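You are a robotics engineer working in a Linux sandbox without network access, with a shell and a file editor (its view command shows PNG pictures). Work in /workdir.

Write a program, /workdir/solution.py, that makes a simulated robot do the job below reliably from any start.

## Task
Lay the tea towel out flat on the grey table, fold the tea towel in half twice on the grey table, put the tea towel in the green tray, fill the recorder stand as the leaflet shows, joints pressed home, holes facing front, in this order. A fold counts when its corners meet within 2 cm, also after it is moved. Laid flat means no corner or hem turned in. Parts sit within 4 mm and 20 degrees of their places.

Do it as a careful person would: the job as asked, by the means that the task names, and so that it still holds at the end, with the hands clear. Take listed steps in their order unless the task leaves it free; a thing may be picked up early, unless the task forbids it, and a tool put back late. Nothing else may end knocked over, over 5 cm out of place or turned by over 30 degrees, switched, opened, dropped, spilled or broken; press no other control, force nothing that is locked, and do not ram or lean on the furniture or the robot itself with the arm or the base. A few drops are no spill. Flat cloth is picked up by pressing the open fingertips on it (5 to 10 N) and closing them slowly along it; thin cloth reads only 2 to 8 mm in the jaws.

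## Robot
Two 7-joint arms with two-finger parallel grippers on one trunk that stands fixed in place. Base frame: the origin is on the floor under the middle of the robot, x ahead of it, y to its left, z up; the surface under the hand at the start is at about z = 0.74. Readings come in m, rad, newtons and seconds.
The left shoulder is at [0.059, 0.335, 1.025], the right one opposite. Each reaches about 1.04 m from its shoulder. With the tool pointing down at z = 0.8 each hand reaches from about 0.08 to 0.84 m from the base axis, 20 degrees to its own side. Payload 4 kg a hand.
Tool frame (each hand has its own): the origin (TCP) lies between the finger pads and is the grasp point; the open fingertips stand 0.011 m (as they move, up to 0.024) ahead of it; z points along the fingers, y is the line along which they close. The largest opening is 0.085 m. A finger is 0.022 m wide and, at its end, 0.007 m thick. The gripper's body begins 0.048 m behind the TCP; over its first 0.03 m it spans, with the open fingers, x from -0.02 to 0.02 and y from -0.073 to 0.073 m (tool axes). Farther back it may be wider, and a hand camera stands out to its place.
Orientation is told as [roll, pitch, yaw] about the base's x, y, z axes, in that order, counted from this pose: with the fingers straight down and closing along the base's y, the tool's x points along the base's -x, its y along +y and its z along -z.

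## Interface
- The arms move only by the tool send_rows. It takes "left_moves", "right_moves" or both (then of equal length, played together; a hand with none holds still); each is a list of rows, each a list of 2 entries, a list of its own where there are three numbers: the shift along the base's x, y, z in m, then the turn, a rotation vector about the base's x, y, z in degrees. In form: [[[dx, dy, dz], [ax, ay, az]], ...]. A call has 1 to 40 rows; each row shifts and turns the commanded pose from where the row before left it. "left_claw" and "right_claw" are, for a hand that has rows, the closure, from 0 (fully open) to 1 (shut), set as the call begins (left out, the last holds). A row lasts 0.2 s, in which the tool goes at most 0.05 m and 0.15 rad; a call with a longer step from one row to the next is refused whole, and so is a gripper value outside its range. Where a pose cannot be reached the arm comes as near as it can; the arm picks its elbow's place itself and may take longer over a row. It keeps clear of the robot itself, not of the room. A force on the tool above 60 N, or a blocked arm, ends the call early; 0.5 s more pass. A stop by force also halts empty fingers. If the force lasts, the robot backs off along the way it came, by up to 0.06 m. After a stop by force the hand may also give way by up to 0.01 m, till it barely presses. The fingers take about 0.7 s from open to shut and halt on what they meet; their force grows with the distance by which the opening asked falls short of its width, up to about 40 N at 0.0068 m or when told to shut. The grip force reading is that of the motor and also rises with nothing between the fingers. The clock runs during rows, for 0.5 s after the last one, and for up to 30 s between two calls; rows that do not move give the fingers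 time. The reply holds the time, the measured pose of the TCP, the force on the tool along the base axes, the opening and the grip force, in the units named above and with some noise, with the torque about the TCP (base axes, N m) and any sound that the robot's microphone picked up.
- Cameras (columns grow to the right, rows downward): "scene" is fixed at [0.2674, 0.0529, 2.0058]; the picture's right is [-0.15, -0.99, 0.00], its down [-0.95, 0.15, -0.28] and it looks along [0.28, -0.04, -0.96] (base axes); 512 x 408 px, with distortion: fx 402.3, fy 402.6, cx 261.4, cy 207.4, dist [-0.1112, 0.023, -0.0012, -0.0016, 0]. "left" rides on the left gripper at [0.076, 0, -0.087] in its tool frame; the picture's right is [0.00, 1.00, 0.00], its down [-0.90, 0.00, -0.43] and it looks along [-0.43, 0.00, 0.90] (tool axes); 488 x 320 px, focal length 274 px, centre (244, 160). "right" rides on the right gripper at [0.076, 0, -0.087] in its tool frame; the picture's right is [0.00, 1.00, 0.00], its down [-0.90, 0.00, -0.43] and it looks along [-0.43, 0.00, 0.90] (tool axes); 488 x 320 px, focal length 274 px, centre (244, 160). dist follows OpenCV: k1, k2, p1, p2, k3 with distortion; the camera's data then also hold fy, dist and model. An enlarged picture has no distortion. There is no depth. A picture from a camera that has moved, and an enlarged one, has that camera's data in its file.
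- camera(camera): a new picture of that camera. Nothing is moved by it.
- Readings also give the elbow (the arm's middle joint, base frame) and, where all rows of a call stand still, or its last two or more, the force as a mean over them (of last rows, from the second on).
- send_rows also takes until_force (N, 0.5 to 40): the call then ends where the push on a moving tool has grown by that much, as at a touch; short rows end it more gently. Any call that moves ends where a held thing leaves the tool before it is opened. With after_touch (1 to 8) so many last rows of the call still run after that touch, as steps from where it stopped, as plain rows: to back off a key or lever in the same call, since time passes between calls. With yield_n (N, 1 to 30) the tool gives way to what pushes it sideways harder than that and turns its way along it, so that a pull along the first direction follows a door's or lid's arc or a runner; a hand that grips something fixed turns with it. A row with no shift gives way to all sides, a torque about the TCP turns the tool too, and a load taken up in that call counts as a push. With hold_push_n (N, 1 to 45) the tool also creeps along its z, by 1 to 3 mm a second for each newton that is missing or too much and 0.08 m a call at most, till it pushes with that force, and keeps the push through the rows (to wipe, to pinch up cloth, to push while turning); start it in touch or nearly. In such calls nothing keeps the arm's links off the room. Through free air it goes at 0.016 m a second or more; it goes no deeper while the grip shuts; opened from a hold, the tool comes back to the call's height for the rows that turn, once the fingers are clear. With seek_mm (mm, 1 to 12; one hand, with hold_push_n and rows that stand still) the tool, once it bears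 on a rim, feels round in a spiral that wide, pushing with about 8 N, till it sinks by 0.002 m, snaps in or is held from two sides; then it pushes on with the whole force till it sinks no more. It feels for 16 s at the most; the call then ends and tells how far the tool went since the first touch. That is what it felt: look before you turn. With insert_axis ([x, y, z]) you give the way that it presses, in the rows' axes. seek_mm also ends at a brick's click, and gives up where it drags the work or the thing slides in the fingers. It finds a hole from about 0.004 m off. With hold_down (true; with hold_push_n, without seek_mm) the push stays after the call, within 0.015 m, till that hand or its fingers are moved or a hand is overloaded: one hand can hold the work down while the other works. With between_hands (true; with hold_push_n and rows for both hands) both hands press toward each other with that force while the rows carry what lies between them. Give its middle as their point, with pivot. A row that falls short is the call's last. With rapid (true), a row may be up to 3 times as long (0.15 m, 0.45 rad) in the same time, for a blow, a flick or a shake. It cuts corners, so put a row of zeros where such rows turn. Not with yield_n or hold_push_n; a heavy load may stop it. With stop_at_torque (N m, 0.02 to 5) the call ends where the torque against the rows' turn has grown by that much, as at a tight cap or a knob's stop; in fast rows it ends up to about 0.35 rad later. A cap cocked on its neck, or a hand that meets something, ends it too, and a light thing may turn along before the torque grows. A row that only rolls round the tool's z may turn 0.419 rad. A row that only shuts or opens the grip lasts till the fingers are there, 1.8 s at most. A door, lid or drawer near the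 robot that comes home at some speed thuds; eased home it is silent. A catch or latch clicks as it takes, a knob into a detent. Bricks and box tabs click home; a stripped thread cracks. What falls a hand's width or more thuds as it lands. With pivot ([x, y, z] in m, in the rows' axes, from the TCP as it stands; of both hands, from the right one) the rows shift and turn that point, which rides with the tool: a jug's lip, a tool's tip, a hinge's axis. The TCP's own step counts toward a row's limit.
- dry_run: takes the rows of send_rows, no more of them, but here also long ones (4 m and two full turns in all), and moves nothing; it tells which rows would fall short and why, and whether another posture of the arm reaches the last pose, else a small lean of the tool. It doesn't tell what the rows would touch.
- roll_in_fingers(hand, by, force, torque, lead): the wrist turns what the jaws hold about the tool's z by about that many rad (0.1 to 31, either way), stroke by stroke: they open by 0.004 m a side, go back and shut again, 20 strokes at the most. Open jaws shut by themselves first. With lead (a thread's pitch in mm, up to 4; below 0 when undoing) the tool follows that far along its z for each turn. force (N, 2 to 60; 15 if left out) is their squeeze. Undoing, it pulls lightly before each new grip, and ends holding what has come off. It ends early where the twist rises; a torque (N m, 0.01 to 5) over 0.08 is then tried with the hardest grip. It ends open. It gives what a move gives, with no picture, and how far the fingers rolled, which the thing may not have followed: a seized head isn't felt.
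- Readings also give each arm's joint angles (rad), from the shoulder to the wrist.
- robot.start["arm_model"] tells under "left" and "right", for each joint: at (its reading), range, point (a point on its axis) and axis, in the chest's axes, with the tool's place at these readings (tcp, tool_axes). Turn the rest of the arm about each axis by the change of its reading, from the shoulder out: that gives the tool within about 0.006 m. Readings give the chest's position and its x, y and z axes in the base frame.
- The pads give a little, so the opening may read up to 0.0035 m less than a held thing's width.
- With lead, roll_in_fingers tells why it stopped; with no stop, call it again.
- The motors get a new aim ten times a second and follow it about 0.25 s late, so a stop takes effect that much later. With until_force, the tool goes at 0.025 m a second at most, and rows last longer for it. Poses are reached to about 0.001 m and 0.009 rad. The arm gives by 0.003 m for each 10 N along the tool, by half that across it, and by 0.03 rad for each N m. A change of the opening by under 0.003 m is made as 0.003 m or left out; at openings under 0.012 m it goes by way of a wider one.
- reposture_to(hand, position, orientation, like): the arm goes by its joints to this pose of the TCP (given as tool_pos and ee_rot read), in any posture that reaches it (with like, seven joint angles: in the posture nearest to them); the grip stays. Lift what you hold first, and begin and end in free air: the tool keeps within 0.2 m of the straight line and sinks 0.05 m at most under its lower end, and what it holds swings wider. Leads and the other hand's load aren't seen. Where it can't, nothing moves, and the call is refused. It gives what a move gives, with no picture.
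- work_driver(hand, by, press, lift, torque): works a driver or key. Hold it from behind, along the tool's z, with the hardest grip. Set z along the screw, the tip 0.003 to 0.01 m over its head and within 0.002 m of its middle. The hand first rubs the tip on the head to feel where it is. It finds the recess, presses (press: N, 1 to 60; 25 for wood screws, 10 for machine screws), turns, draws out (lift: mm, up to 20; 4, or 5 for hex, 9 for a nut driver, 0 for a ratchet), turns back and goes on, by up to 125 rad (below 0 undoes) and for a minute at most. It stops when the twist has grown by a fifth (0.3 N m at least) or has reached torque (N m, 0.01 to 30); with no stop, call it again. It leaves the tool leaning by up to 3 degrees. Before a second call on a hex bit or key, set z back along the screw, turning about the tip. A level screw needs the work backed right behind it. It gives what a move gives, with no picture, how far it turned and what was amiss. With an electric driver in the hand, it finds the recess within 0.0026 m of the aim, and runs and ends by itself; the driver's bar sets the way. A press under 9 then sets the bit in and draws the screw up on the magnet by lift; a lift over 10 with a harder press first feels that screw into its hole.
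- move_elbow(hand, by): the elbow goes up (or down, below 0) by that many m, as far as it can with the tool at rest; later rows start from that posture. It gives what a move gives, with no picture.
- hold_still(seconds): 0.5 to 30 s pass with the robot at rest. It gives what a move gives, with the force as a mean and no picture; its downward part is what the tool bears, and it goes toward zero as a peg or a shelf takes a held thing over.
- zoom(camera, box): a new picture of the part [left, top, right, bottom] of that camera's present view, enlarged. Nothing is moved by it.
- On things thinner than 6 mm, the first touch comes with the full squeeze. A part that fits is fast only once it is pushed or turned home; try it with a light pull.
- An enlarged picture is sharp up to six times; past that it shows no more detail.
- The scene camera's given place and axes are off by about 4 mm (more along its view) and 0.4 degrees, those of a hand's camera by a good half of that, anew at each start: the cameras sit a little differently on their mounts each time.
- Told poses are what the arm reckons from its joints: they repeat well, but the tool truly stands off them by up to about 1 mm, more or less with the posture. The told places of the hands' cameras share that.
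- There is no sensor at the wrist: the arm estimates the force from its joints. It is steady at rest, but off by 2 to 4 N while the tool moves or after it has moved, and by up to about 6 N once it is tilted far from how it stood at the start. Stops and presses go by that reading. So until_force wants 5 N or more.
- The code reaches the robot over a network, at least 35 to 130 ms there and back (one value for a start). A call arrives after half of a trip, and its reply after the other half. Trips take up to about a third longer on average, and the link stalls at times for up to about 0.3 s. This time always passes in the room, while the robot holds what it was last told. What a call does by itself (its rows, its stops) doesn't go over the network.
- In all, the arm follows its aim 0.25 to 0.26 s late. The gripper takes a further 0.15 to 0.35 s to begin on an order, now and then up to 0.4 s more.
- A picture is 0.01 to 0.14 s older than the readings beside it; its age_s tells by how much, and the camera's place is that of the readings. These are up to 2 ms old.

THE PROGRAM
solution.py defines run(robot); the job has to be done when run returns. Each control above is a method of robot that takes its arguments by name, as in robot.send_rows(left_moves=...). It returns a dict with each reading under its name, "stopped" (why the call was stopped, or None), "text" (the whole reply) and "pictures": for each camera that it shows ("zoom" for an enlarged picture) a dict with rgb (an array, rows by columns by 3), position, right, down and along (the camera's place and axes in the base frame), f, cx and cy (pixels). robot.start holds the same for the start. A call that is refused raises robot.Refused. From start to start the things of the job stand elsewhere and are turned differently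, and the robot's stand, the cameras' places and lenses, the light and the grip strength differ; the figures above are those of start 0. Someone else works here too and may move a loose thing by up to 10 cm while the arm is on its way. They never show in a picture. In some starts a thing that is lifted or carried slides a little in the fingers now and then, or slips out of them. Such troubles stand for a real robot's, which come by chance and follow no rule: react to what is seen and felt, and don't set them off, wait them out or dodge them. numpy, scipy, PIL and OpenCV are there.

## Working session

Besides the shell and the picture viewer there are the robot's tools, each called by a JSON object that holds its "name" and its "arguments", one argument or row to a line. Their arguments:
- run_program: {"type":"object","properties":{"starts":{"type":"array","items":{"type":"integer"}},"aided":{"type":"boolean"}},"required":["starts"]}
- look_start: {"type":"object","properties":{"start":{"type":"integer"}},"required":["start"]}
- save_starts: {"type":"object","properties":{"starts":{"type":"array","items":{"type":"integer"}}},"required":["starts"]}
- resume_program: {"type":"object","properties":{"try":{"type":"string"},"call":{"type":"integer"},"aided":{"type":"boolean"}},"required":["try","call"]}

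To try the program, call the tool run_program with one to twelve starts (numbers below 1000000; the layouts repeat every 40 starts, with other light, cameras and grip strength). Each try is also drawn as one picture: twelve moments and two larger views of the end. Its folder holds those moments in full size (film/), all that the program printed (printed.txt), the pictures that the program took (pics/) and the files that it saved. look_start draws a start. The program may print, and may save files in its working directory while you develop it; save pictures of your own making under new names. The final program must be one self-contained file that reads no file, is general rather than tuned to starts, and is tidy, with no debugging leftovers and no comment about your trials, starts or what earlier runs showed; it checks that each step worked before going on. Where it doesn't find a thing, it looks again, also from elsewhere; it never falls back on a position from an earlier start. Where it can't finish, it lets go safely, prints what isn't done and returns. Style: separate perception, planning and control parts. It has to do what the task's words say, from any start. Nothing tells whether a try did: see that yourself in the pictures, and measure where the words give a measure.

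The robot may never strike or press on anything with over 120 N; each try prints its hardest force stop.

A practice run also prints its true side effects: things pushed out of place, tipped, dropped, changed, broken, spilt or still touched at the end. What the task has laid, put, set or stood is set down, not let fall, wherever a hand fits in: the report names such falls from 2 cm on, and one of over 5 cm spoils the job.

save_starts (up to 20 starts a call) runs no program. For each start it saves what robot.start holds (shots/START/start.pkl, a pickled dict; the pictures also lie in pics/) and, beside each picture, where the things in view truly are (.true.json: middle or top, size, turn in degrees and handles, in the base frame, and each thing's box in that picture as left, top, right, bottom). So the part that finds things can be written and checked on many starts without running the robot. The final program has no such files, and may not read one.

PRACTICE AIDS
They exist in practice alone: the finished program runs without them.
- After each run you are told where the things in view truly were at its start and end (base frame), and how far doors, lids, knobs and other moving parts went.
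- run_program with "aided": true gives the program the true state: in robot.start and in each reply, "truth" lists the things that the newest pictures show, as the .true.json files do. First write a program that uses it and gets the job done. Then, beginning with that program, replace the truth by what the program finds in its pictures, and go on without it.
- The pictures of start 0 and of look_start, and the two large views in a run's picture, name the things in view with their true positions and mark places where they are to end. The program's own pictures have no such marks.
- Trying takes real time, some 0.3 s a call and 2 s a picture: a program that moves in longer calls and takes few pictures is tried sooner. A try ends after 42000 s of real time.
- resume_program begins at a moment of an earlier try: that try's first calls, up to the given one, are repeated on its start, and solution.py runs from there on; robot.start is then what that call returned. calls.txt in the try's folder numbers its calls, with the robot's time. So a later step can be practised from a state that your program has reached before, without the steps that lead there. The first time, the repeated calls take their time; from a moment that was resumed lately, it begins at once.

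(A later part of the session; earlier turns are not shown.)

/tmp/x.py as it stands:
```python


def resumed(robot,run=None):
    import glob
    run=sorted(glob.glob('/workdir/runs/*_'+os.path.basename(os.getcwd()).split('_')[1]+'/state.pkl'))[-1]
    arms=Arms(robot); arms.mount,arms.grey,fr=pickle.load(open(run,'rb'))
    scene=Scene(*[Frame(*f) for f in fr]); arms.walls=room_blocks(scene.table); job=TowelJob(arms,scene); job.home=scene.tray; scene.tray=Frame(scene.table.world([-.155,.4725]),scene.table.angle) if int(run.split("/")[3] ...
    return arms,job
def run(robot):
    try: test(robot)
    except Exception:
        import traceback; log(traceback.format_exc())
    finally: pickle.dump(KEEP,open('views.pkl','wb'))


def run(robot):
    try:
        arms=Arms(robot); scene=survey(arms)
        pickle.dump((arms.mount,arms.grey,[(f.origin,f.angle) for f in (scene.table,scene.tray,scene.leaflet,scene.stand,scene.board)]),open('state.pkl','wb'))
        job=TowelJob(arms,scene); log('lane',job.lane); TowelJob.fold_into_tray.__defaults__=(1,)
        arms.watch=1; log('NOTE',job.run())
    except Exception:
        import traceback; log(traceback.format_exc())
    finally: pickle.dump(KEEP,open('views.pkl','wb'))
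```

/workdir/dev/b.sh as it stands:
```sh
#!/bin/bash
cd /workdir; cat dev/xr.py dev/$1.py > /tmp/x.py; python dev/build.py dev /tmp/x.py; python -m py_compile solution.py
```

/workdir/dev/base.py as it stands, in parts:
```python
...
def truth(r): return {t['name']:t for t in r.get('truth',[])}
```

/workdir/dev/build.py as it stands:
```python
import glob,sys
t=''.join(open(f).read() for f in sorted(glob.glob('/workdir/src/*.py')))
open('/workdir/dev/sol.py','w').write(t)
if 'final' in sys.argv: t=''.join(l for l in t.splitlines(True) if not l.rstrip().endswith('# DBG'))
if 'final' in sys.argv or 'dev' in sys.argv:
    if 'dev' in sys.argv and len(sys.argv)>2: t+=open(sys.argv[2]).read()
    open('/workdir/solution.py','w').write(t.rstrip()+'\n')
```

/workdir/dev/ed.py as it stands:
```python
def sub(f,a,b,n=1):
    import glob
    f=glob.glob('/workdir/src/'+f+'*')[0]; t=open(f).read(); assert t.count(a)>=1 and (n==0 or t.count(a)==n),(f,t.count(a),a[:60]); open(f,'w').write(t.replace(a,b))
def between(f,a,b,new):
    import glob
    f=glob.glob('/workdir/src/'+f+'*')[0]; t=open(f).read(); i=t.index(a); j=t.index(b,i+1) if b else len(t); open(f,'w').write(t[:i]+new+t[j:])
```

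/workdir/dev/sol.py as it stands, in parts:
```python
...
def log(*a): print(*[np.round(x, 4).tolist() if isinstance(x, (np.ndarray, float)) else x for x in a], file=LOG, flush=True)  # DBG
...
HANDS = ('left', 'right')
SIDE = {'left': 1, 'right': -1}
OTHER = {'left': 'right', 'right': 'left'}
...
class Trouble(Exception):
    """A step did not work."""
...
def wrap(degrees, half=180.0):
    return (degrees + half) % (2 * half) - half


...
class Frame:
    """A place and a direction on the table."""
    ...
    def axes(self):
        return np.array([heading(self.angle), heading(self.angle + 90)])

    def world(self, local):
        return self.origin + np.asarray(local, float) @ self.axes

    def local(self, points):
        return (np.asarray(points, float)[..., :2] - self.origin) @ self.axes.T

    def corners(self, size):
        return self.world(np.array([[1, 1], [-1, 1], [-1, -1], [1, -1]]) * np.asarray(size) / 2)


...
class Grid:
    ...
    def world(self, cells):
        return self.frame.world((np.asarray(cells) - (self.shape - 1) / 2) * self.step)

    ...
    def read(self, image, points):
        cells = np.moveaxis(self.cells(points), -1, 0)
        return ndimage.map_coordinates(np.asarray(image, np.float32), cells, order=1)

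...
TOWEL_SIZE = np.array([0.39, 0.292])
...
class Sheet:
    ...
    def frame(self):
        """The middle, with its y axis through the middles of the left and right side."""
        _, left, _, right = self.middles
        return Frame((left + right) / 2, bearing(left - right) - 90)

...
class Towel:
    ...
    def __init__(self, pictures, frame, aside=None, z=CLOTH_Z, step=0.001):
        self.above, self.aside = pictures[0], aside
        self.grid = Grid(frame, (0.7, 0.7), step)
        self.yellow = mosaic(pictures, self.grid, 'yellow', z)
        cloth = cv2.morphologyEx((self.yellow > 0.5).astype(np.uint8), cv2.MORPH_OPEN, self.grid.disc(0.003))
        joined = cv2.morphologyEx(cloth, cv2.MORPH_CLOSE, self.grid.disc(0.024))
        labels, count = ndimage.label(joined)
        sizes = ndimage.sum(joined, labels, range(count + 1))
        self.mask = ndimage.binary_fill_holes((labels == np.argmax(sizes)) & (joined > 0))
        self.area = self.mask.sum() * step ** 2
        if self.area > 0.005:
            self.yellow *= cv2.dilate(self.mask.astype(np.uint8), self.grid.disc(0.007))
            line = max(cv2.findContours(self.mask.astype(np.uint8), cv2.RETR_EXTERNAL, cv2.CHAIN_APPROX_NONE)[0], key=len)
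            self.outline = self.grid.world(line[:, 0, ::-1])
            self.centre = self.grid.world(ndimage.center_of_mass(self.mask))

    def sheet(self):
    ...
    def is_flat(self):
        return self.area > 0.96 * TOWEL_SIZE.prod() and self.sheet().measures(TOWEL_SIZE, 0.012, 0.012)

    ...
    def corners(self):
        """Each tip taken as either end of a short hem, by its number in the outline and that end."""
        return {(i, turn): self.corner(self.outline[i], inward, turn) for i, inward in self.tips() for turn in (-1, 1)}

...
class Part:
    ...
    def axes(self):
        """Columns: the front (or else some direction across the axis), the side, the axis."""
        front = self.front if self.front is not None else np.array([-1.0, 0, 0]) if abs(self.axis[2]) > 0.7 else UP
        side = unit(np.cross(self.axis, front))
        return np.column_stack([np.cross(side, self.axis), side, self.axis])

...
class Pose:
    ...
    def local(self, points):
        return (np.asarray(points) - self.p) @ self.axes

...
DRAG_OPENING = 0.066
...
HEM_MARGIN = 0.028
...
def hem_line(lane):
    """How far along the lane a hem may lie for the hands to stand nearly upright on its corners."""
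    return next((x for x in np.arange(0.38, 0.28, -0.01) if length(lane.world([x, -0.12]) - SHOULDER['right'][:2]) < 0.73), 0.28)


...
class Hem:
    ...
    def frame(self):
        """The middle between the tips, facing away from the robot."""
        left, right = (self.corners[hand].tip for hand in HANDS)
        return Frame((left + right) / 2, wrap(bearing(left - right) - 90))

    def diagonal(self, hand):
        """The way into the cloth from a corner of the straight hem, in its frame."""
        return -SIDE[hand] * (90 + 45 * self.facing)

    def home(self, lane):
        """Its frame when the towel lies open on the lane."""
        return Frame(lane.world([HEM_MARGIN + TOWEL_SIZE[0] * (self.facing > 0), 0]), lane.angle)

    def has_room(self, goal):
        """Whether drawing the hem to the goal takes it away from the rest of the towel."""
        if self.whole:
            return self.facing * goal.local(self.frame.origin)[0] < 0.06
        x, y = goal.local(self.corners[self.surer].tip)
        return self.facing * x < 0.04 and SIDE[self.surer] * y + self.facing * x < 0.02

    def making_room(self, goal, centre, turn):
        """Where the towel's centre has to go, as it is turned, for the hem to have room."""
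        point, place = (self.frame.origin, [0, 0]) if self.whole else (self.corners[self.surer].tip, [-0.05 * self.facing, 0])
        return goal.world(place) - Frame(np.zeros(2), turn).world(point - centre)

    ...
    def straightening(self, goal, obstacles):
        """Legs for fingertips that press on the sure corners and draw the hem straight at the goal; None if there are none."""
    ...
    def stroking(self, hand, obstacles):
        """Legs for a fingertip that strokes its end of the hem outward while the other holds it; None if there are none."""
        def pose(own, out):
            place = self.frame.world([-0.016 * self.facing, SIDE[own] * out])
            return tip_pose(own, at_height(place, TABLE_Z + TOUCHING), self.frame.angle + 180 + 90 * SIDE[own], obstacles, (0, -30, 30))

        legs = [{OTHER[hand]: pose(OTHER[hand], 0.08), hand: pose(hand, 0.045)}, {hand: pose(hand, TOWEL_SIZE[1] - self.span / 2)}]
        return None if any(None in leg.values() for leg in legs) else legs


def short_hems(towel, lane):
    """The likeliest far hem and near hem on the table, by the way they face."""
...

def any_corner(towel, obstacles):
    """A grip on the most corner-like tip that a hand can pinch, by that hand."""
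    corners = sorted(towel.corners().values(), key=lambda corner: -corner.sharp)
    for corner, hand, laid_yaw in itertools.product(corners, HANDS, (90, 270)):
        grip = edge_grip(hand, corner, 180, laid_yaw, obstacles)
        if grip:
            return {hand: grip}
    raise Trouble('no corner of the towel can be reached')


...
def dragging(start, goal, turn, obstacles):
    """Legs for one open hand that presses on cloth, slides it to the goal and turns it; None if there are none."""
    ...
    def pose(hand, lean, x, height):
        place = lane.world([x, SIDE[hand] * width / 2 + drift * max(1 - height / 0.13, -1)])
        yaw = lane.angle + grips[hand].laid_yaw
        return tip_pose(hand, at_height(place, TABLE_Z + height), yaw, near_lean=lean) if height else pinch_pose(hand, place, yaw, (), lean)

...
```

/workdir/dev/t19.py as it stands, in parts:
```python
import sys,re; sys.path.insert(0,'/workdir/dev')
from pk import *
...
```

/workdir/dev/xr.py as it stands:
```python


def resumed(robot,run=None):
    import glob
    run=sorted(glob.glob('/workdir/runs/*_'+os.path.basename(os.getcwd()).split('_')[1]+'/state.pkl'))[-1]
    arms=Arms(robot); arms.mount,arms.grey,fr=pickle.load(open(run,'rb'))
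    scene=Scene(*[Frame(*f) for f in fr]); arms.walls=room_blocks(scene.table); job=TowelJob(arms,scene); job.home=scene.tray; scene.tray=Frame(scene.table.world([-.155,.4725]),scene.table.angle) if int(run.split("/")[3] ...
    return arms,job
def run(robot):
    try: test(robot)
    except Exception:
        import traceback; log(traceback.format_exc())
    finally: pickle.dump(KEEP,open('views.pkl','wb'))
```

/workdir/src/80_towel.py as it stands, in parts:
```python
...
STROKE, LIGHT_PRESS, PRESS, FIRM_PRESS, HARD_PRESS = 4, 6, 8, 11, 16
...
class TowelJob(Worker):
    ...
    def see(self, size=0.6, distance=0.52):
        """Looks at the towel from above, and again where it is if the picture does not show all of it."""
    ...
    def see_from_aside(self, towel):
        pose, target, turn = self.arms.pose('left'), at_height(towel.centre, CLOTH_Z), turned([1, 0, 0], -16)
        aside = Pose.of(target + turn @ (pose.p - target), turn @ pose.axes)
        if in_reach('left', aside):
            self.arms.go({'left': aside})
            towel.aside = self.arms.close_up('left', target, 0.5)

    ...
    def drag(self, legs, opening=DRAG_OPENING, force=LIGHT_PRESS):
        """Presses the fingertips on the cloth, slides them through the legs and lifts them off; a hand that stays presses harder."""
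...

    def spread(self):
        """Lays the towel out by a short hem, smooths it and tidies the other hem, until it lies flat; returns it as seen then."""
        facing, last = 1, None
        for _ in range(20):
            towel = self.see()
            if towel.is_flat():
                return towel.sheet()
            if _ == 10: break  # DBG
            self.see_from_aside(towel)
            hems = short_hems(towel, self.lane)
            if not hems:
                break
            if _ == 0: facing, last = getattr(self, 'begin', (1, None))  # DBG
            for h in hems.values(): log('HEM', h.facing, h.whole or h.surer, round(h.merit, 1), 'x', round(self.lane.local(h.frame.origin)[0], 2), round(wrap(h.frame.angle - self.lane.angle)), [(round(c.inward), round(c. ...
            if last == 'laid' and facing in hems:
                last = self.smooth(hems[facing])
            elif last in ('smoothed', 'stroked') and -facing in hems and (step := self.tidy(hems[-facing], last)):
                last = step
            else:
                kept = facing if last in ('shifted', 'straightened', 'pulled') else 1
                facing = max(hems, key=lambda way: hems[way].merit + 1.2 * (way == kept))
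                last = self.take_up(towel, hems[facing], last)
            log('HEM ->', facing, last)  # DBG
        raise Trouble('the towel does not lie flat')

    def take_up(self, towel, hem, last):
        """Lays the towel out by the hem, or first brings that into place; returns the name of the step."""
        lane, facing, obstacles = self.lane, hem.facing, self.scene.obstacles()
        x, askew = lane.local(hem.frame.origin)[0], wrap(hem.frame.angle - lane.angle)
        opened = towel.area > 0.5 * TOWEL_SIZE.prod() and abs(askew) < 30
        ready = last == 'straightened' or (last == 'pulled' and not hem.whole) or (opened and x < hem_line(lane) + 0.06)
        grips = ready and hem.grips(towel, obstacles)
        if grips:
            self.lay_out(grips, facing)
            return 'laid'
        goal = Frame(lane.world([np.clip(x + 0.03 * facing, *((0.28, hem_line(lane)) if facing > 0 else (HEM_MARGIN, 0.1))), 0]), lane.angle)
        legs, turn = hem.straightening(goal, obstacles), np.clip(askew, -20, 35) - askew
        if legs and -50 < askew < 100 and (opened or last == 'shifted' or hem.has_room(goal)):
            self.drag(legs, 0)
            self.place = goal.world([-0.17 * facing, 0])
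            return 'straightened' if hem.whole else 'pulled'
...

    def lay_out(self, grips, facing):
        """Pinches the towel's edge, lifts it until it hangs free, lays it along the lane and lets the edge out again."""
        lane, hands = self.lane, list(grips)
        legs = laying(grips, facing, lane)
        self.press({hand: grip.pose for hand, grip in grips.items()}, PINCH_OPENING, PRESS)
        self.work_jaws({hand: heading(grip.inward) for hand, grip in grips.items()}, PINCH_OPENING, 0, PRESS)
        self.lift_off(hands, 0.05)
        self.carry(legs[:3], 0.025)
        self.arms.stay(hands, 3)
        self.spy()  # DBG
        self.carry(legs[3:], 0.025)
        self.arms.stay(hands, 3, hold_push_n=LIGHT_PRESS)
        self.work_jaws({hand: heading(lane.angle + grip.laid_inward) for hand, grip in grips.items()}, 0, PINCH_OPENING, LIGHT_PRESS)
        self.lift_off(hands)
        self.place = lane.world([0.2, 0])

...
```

```bash
cd /workdir && cp -r src dev/src_ctx14a && cat dev/ed.py && cat > /tmp/e.py <<'E'
import sys; sys.path.insert(0,'/workdir/dev')
from ed import *
between('80','    def spread(self):','    def lay_out(self, grips, facing):','''    def spread(self):
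        """Lays the towel out by its short hems in turn, and touches it up, until it lies flat; returns it as seen then."""
        facing, far_favour, last, touches = 1, 1.2, None, iter(())
        for _ in range(36):
            towel = self.see()
            if towel.is_flat():
                return towel.sheet()
            if _ == 18: break  # DBG
            self.see_from_aside(towel)
            hems = short_hems(towel, self.lane)
            if not hems:
                break
            for h in hems.values(): log('HEM', h.facing, h.whole or h.surer, round(h.merit, 1), 'x', round(self.lane.local(h.frame.origin)[0], 2), round(wrap(h.frame.angle - self.lane.angle)), [(round(c.inward), round(c.sharp, 1)) for c in map(h.corners.get, HANDS)], 'off', [int(1000 * np.linalg.norm(np.array(self.arms.truth['tea towel']['own_corners'])[:, :2] - c.tip, axis=1).min()) for c in map(h.corners.get, HANDS) if self.arms.truth])  # DBG
            if any(self.touch_up(hems[way], hand) for way, hand, least in touches if way in hems and towel.openness > least):
                continue
            favour = far_favour + (0 if last in (None, 'laid') else 1.2 * facing)
            facing = max(hems, key=lambda way: hems[way].merit + favour * (way > 0))
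            last = self.take_up(towel, hems[facing], last)
            if last == 'laid':
                far_favour, touches = far_favour - 1.7 * facing, iter(touches_after(facing))
            log('HEM ->', facing, last)  # DBG
        raise Trouble('the towel does not lie flat')

    def take_up(self, towel, hem, last):
        """Lays the towel out by the hem, or first brings that into place; returns the name of the step."""
        lane, facing, obstacles = self.lane, hem.facing, self.scene.obstacles()
        x, askew = lane.local(hem.frame.origin)[0], wrap(hem.frame.angle - lane.angle)
        opened = towel.openness > 0.5 and abs(askew) < 30
        farthest = hem_line(lane) + 0.06 * opened
        if opened and facing > 0 and x > farthest + 0.01:
            start = towel.centre - 0.07 * lane.axes[0]
            self.drag(dragging(start, start + (farthest - 0.02 - x) * lane.axes[0], 0, obstacles))
            self.place = lane.world([0.18, 0])
            return 'towed'
        ready = opened or last == 'straightened' or (last == 'pulled' and not hem.whole)
        grips = ready and hem.grips(towel, obstacles)
        if grips:
            self.lay_out(grips, facing)
            return 'laid'
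        goal = Frame(lane.world([np.clip(x + 0.03 * facing, *((0.28, farthest) if facing > 0 else (HEM_MARGIN, 0.1))), 0]), lane.angle)
        legs, turn = hem.straightening(goal, obstacles), np.clip(askew, -20, 35) - askew
        if legs and -50 < askew < 100 and (opened or last == 'shifted' or hem.has_room(goal)):
            self.drag(legs, 0)
            self.place = goal.world([-0.17 * facing, 0])
            return 'straightened' if hem.whole else 'pulled'
        self.drag(dragging(towel.centre, hem.making_room(goal, towel.centre, turn), turn, obstacles))
        return 'shifted'

    def touch_up(self, hem, hand):
        """Strokes out one hand's end of the hem, or with no hand named draws it to its place; returns whether it did."""
        goal, obstacles = hem.home(self.lane), self.scene.obstacles()
        if hand:
            legs, opening, force = hem.is_curled(hand) and hem.stroking(hand, obstacles), 0, STROKE
        else:
            legs, opening, force = hem.whole and hem.straightening(goal, obstacles), 0, LIGHT_PRESS
            if not legs and hem.facing > 0 and goal.local(hem.frame.origin)[0] < -0.03:
                legs, opening = dragging(*(frame.world([-0.05, 0]) for frame in (hem.frame, goal)), 0, obstacles), DRAG_OPENING
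        if legs:
            self.drag(legs, opening, force)
            self.place = goal.world([-0.19 * hem.facing, 0])
            log('HEM ->', hem.facing, hand or 'drawn')  # DBG
        return bool(legs)

''')
sub('60','''    def diagonal(self, hand):''','''    def is_curled(self, hand):
        """Whether cloth may be pleated or turned over at that hand's end."""
        return self.merit > 0.9 and (self.span < 0.275 or self.corners[hand].sharp < 0.6)

    def diagonal(self, hand):''')
sub('60','''            place = self.frame.world([-0.016 * self.facing, SIDE[own] * out])''','''            place = self.frame.world([-0.013 * self.facing, SIDE[own] * out])''')
sub('60','''        legs = [{OTHER[hand]: pose(OTHER[hand], 0.08), hand: pose(hand, 0.045)}, {hand: pose(hand, TOWEL_SIZE[1] - self.span / 2)}]''',
'''        held = min(0.08, self.span / 2 - 0.022)
        legs = [{OTHER[hand]: pose(OTHER[hand], held), hand: pose(hand, 0.125 - held)}, {hand: pose(hand, TOWEL_SIZE[1] - self.span / 2)}]''')
sub('60','''def any_corner(towel, obstacles):''','''def touches_after(facing):
    """What may follow laying by a hem: which hem, the hand that strokes it (None to draw it), and how open the towel must lie."""
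    return [(facing, None, 0), *((-facing, hand, 0.5) for hand in (*HANDS, None)), *((facing, hand, 0.9) for hand in HANDS)]


def any_corner(towel, obstacles):''')
sub('30','''        self.area = self.mask.sum() * step ** 2
''','''        self.area = self.mask.sum() * step ** 2
        self.openness = self.area / TOWEL_SIZE.prod()
''')
sub('30','self.area > 0.96 * TOWEL_SIZE.prod() and','self.openness > 0.96 and')
E
python /tmp/e.py; cat dev/ts.py; grep -n "def lay_out" -B3 -A3 src/80_towel.py
```

```text
def sub(f,a,b,n=1):
    import glob
    f=glob.glob('/workdir/src/'+f+'*')[0]; t=open(f).read(); assert t.count(a)>=1 and (n==0 or t.count(a)==n),(f,t.count(a),a[:60]); open(f,'w').write(t.replace(a,b))
def between(f,a,b,new):
    import glob
    f=glob.glob('/workdir/src/'+f+'*')[0]; t=open(f).read(); i=t.index(a); j=t.index(b,i+1) if b else len(t); open(f,'w').write(t[:i]+new+t[j:])
"""summary of towel runs: ts.py PREFIX"""
import sys,glob,re
for d in sorted(sum((glob.glob(f'/workdir/runs/{p}*') for p in sys.argv[1:]),[])):
    print('==',d.split('/')[-1]); n='';g=[];line=''
    L=open(d+'/log.txt').read().splitlines()
    f=lambda s:re.sub(r'(?<!\d)0\.','.',re.sub(r'np.float64\((.*?)\)',r'\1',s)).replace(', ',',')
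    for i,l in enumerate(L):
        s=l.strip()
        if s.startswith('#'):
            n=s.split()[0]; G=[round(1000*float(x),1) for x in re.findall(r' g(-?[.\d]+)',s)]
            if max(G)<14 and max(G)>.6 and (not g or len(G)!=len(g[-1]) or max(abs(a-b) for a,b in zip(G,g[-1]))>.6): g.append(G)
        elif s.startswith('SEE'):
            a=re.findall(r'[.\d]+',s); t=L[i+1] if L[i+1:] and L[i+1].startswith('TRUE') else ''
            print(' ',n,f(str([x for x in g if max(x)<8]))[1:-1],'A',round(float(a[0])/.1139,2),*([[round(1000*float(x)) for x in a[1:]]] if float(a[5])<.015 else []),f(t).replace('TRUE open','').replace(' top','').replace('03 12 01 23 02 13 ','')); g=[]
        elif s.startswith('HEM'): print(f(s[3:]).replace('True','W').replace('right','R').replace('left','L').replace(' off ','').replace(' x ',' '),end='\n' if '->' in s else ' |')
        elif s.startswith(('TROUBLE','NOTE','Trouble','SHORT')) or 'Error' in s or 'Trouble:' in s: print('   ',f(s)[:200])
    print('  end',n,g)
236-            log('HEM ->', hem.facing, hand or 'drawn')  # DBG
237-        return bool(legs)
238-
239:    def lay_out(self, grips, facing):
240-        """Pinches the towel's edge, lifts it until it hangs free, lays it along the lane and lets the edge out again."""
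241-        lane, hands = self.lane, list(grips)
242-        legs = laying(grips, facing, lane)
```

```bash
cd /workdir && cat > /tmp/e.py <<'E'
import sys; sys.path.insert(0,'/workdir/dev')
from ed import *
sub('80','self.touch_up(hems[way], hand)','self.touch_up(towel, hems[way], hand)')
sub('80','def touch_up(self, hem, hand):','def touch_up(self, towel, hem, hand):')
sub('80','hem.facing > 0 and goal.local(hem.frame.origin)[0] < -0.03:','hem.facing > 0 and self.lane.local(towel.outline)[:, 0].min() < 0.01:')
E
python /tmp/e.py; dev/b.sh x3; cat > dev/tq.py <<'E'
"""one line per towel run: tq.py PREFIX"""
import sys,glob,re
for d in sorted(sum((glob.glob(f'/workdir/runs/{p}*') for p in sys.argv[1:]),[])):
    L=open(d+'/log.txt').read().splitlines(); o=[];n=''; last=''
    for i,l in enumerate(L):
        s=l.strip()
        if s.startswith('#'): n=s.split()[0]
        elif s.startswith('SEE'):
            A=float(s.split()[2])/.1139; last='%d'%round(100*A)
            if A>.96 and not any(x.startswith('HEM') for x in L[i+1:i+8]): o.append('FLAT%s(%s)'%(n,L[i+1].split()[2] if L[i+1].startswith('TRUE') else ''))
            if .2<A<.29 and L[i+1:] and L[i+1].startswith('TRUE') and any('FLAT' in x for x in o): o.append('Q%d'%max(eval(L[i+1][L[i+1].index('['):])))
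        elif s.startswith('HEM ->'): a=s.split(); o.append(last+('F' if a[2]=='1' else 'N')+a[3][:4])
        elif s.startswith(('TROUBLE','SHORT')) or 'Error' in s or 'Trouble:' in s: o.append(n+' '+s[:90])
    k=int(d.split('start')[1]); print(k,'L%d'%(k%40),*o,'end',n)
E
python dev/tq.py 093
```

```text
40 L0 31Fshif 30Fpull 43Flaid 55Fsmoo 72Fstra 54Flaid 37Fsmoo 53Fpull 48Fshif 53Flaid #201 TROUBLE the towel does not lie flat end #212
45 L5 30Fshif 32Fpull 36Flaid 64Fsmoo 85Ftidi 91Nlaid 100Nsmoo 101Ntidi 101Fstra 79Flaid #206 TROUBLE the towel does not lie flat end #220
46 L6 27Fstra 35Flaid 98Fsmoo FLAT#87(1.0) Q5 Q7 Q10 end #197
48 L8 30Fstra 33Flaid 58Fsmoo 70Fstra 59Flaid 70Fsmoo 88Ftidi 88Flaid 86Fsmoo 92Ftidi #216 TROUBLE the towel does not lie flat end #227
52 L12 26Fstra 36Flaid 67Fsmoo FLAT#87(0.99) Q6 Q9 Q11 end #198
65 L25 28Fstra 35Flaid 51Fsmoo 59Fpull 59Flaid 79Fsmoo 94Ftidi FLAT#157(0.99) FLAT#172(1.0) FLAT#183(1.0) Q6 Q10 Q9 end #299
```

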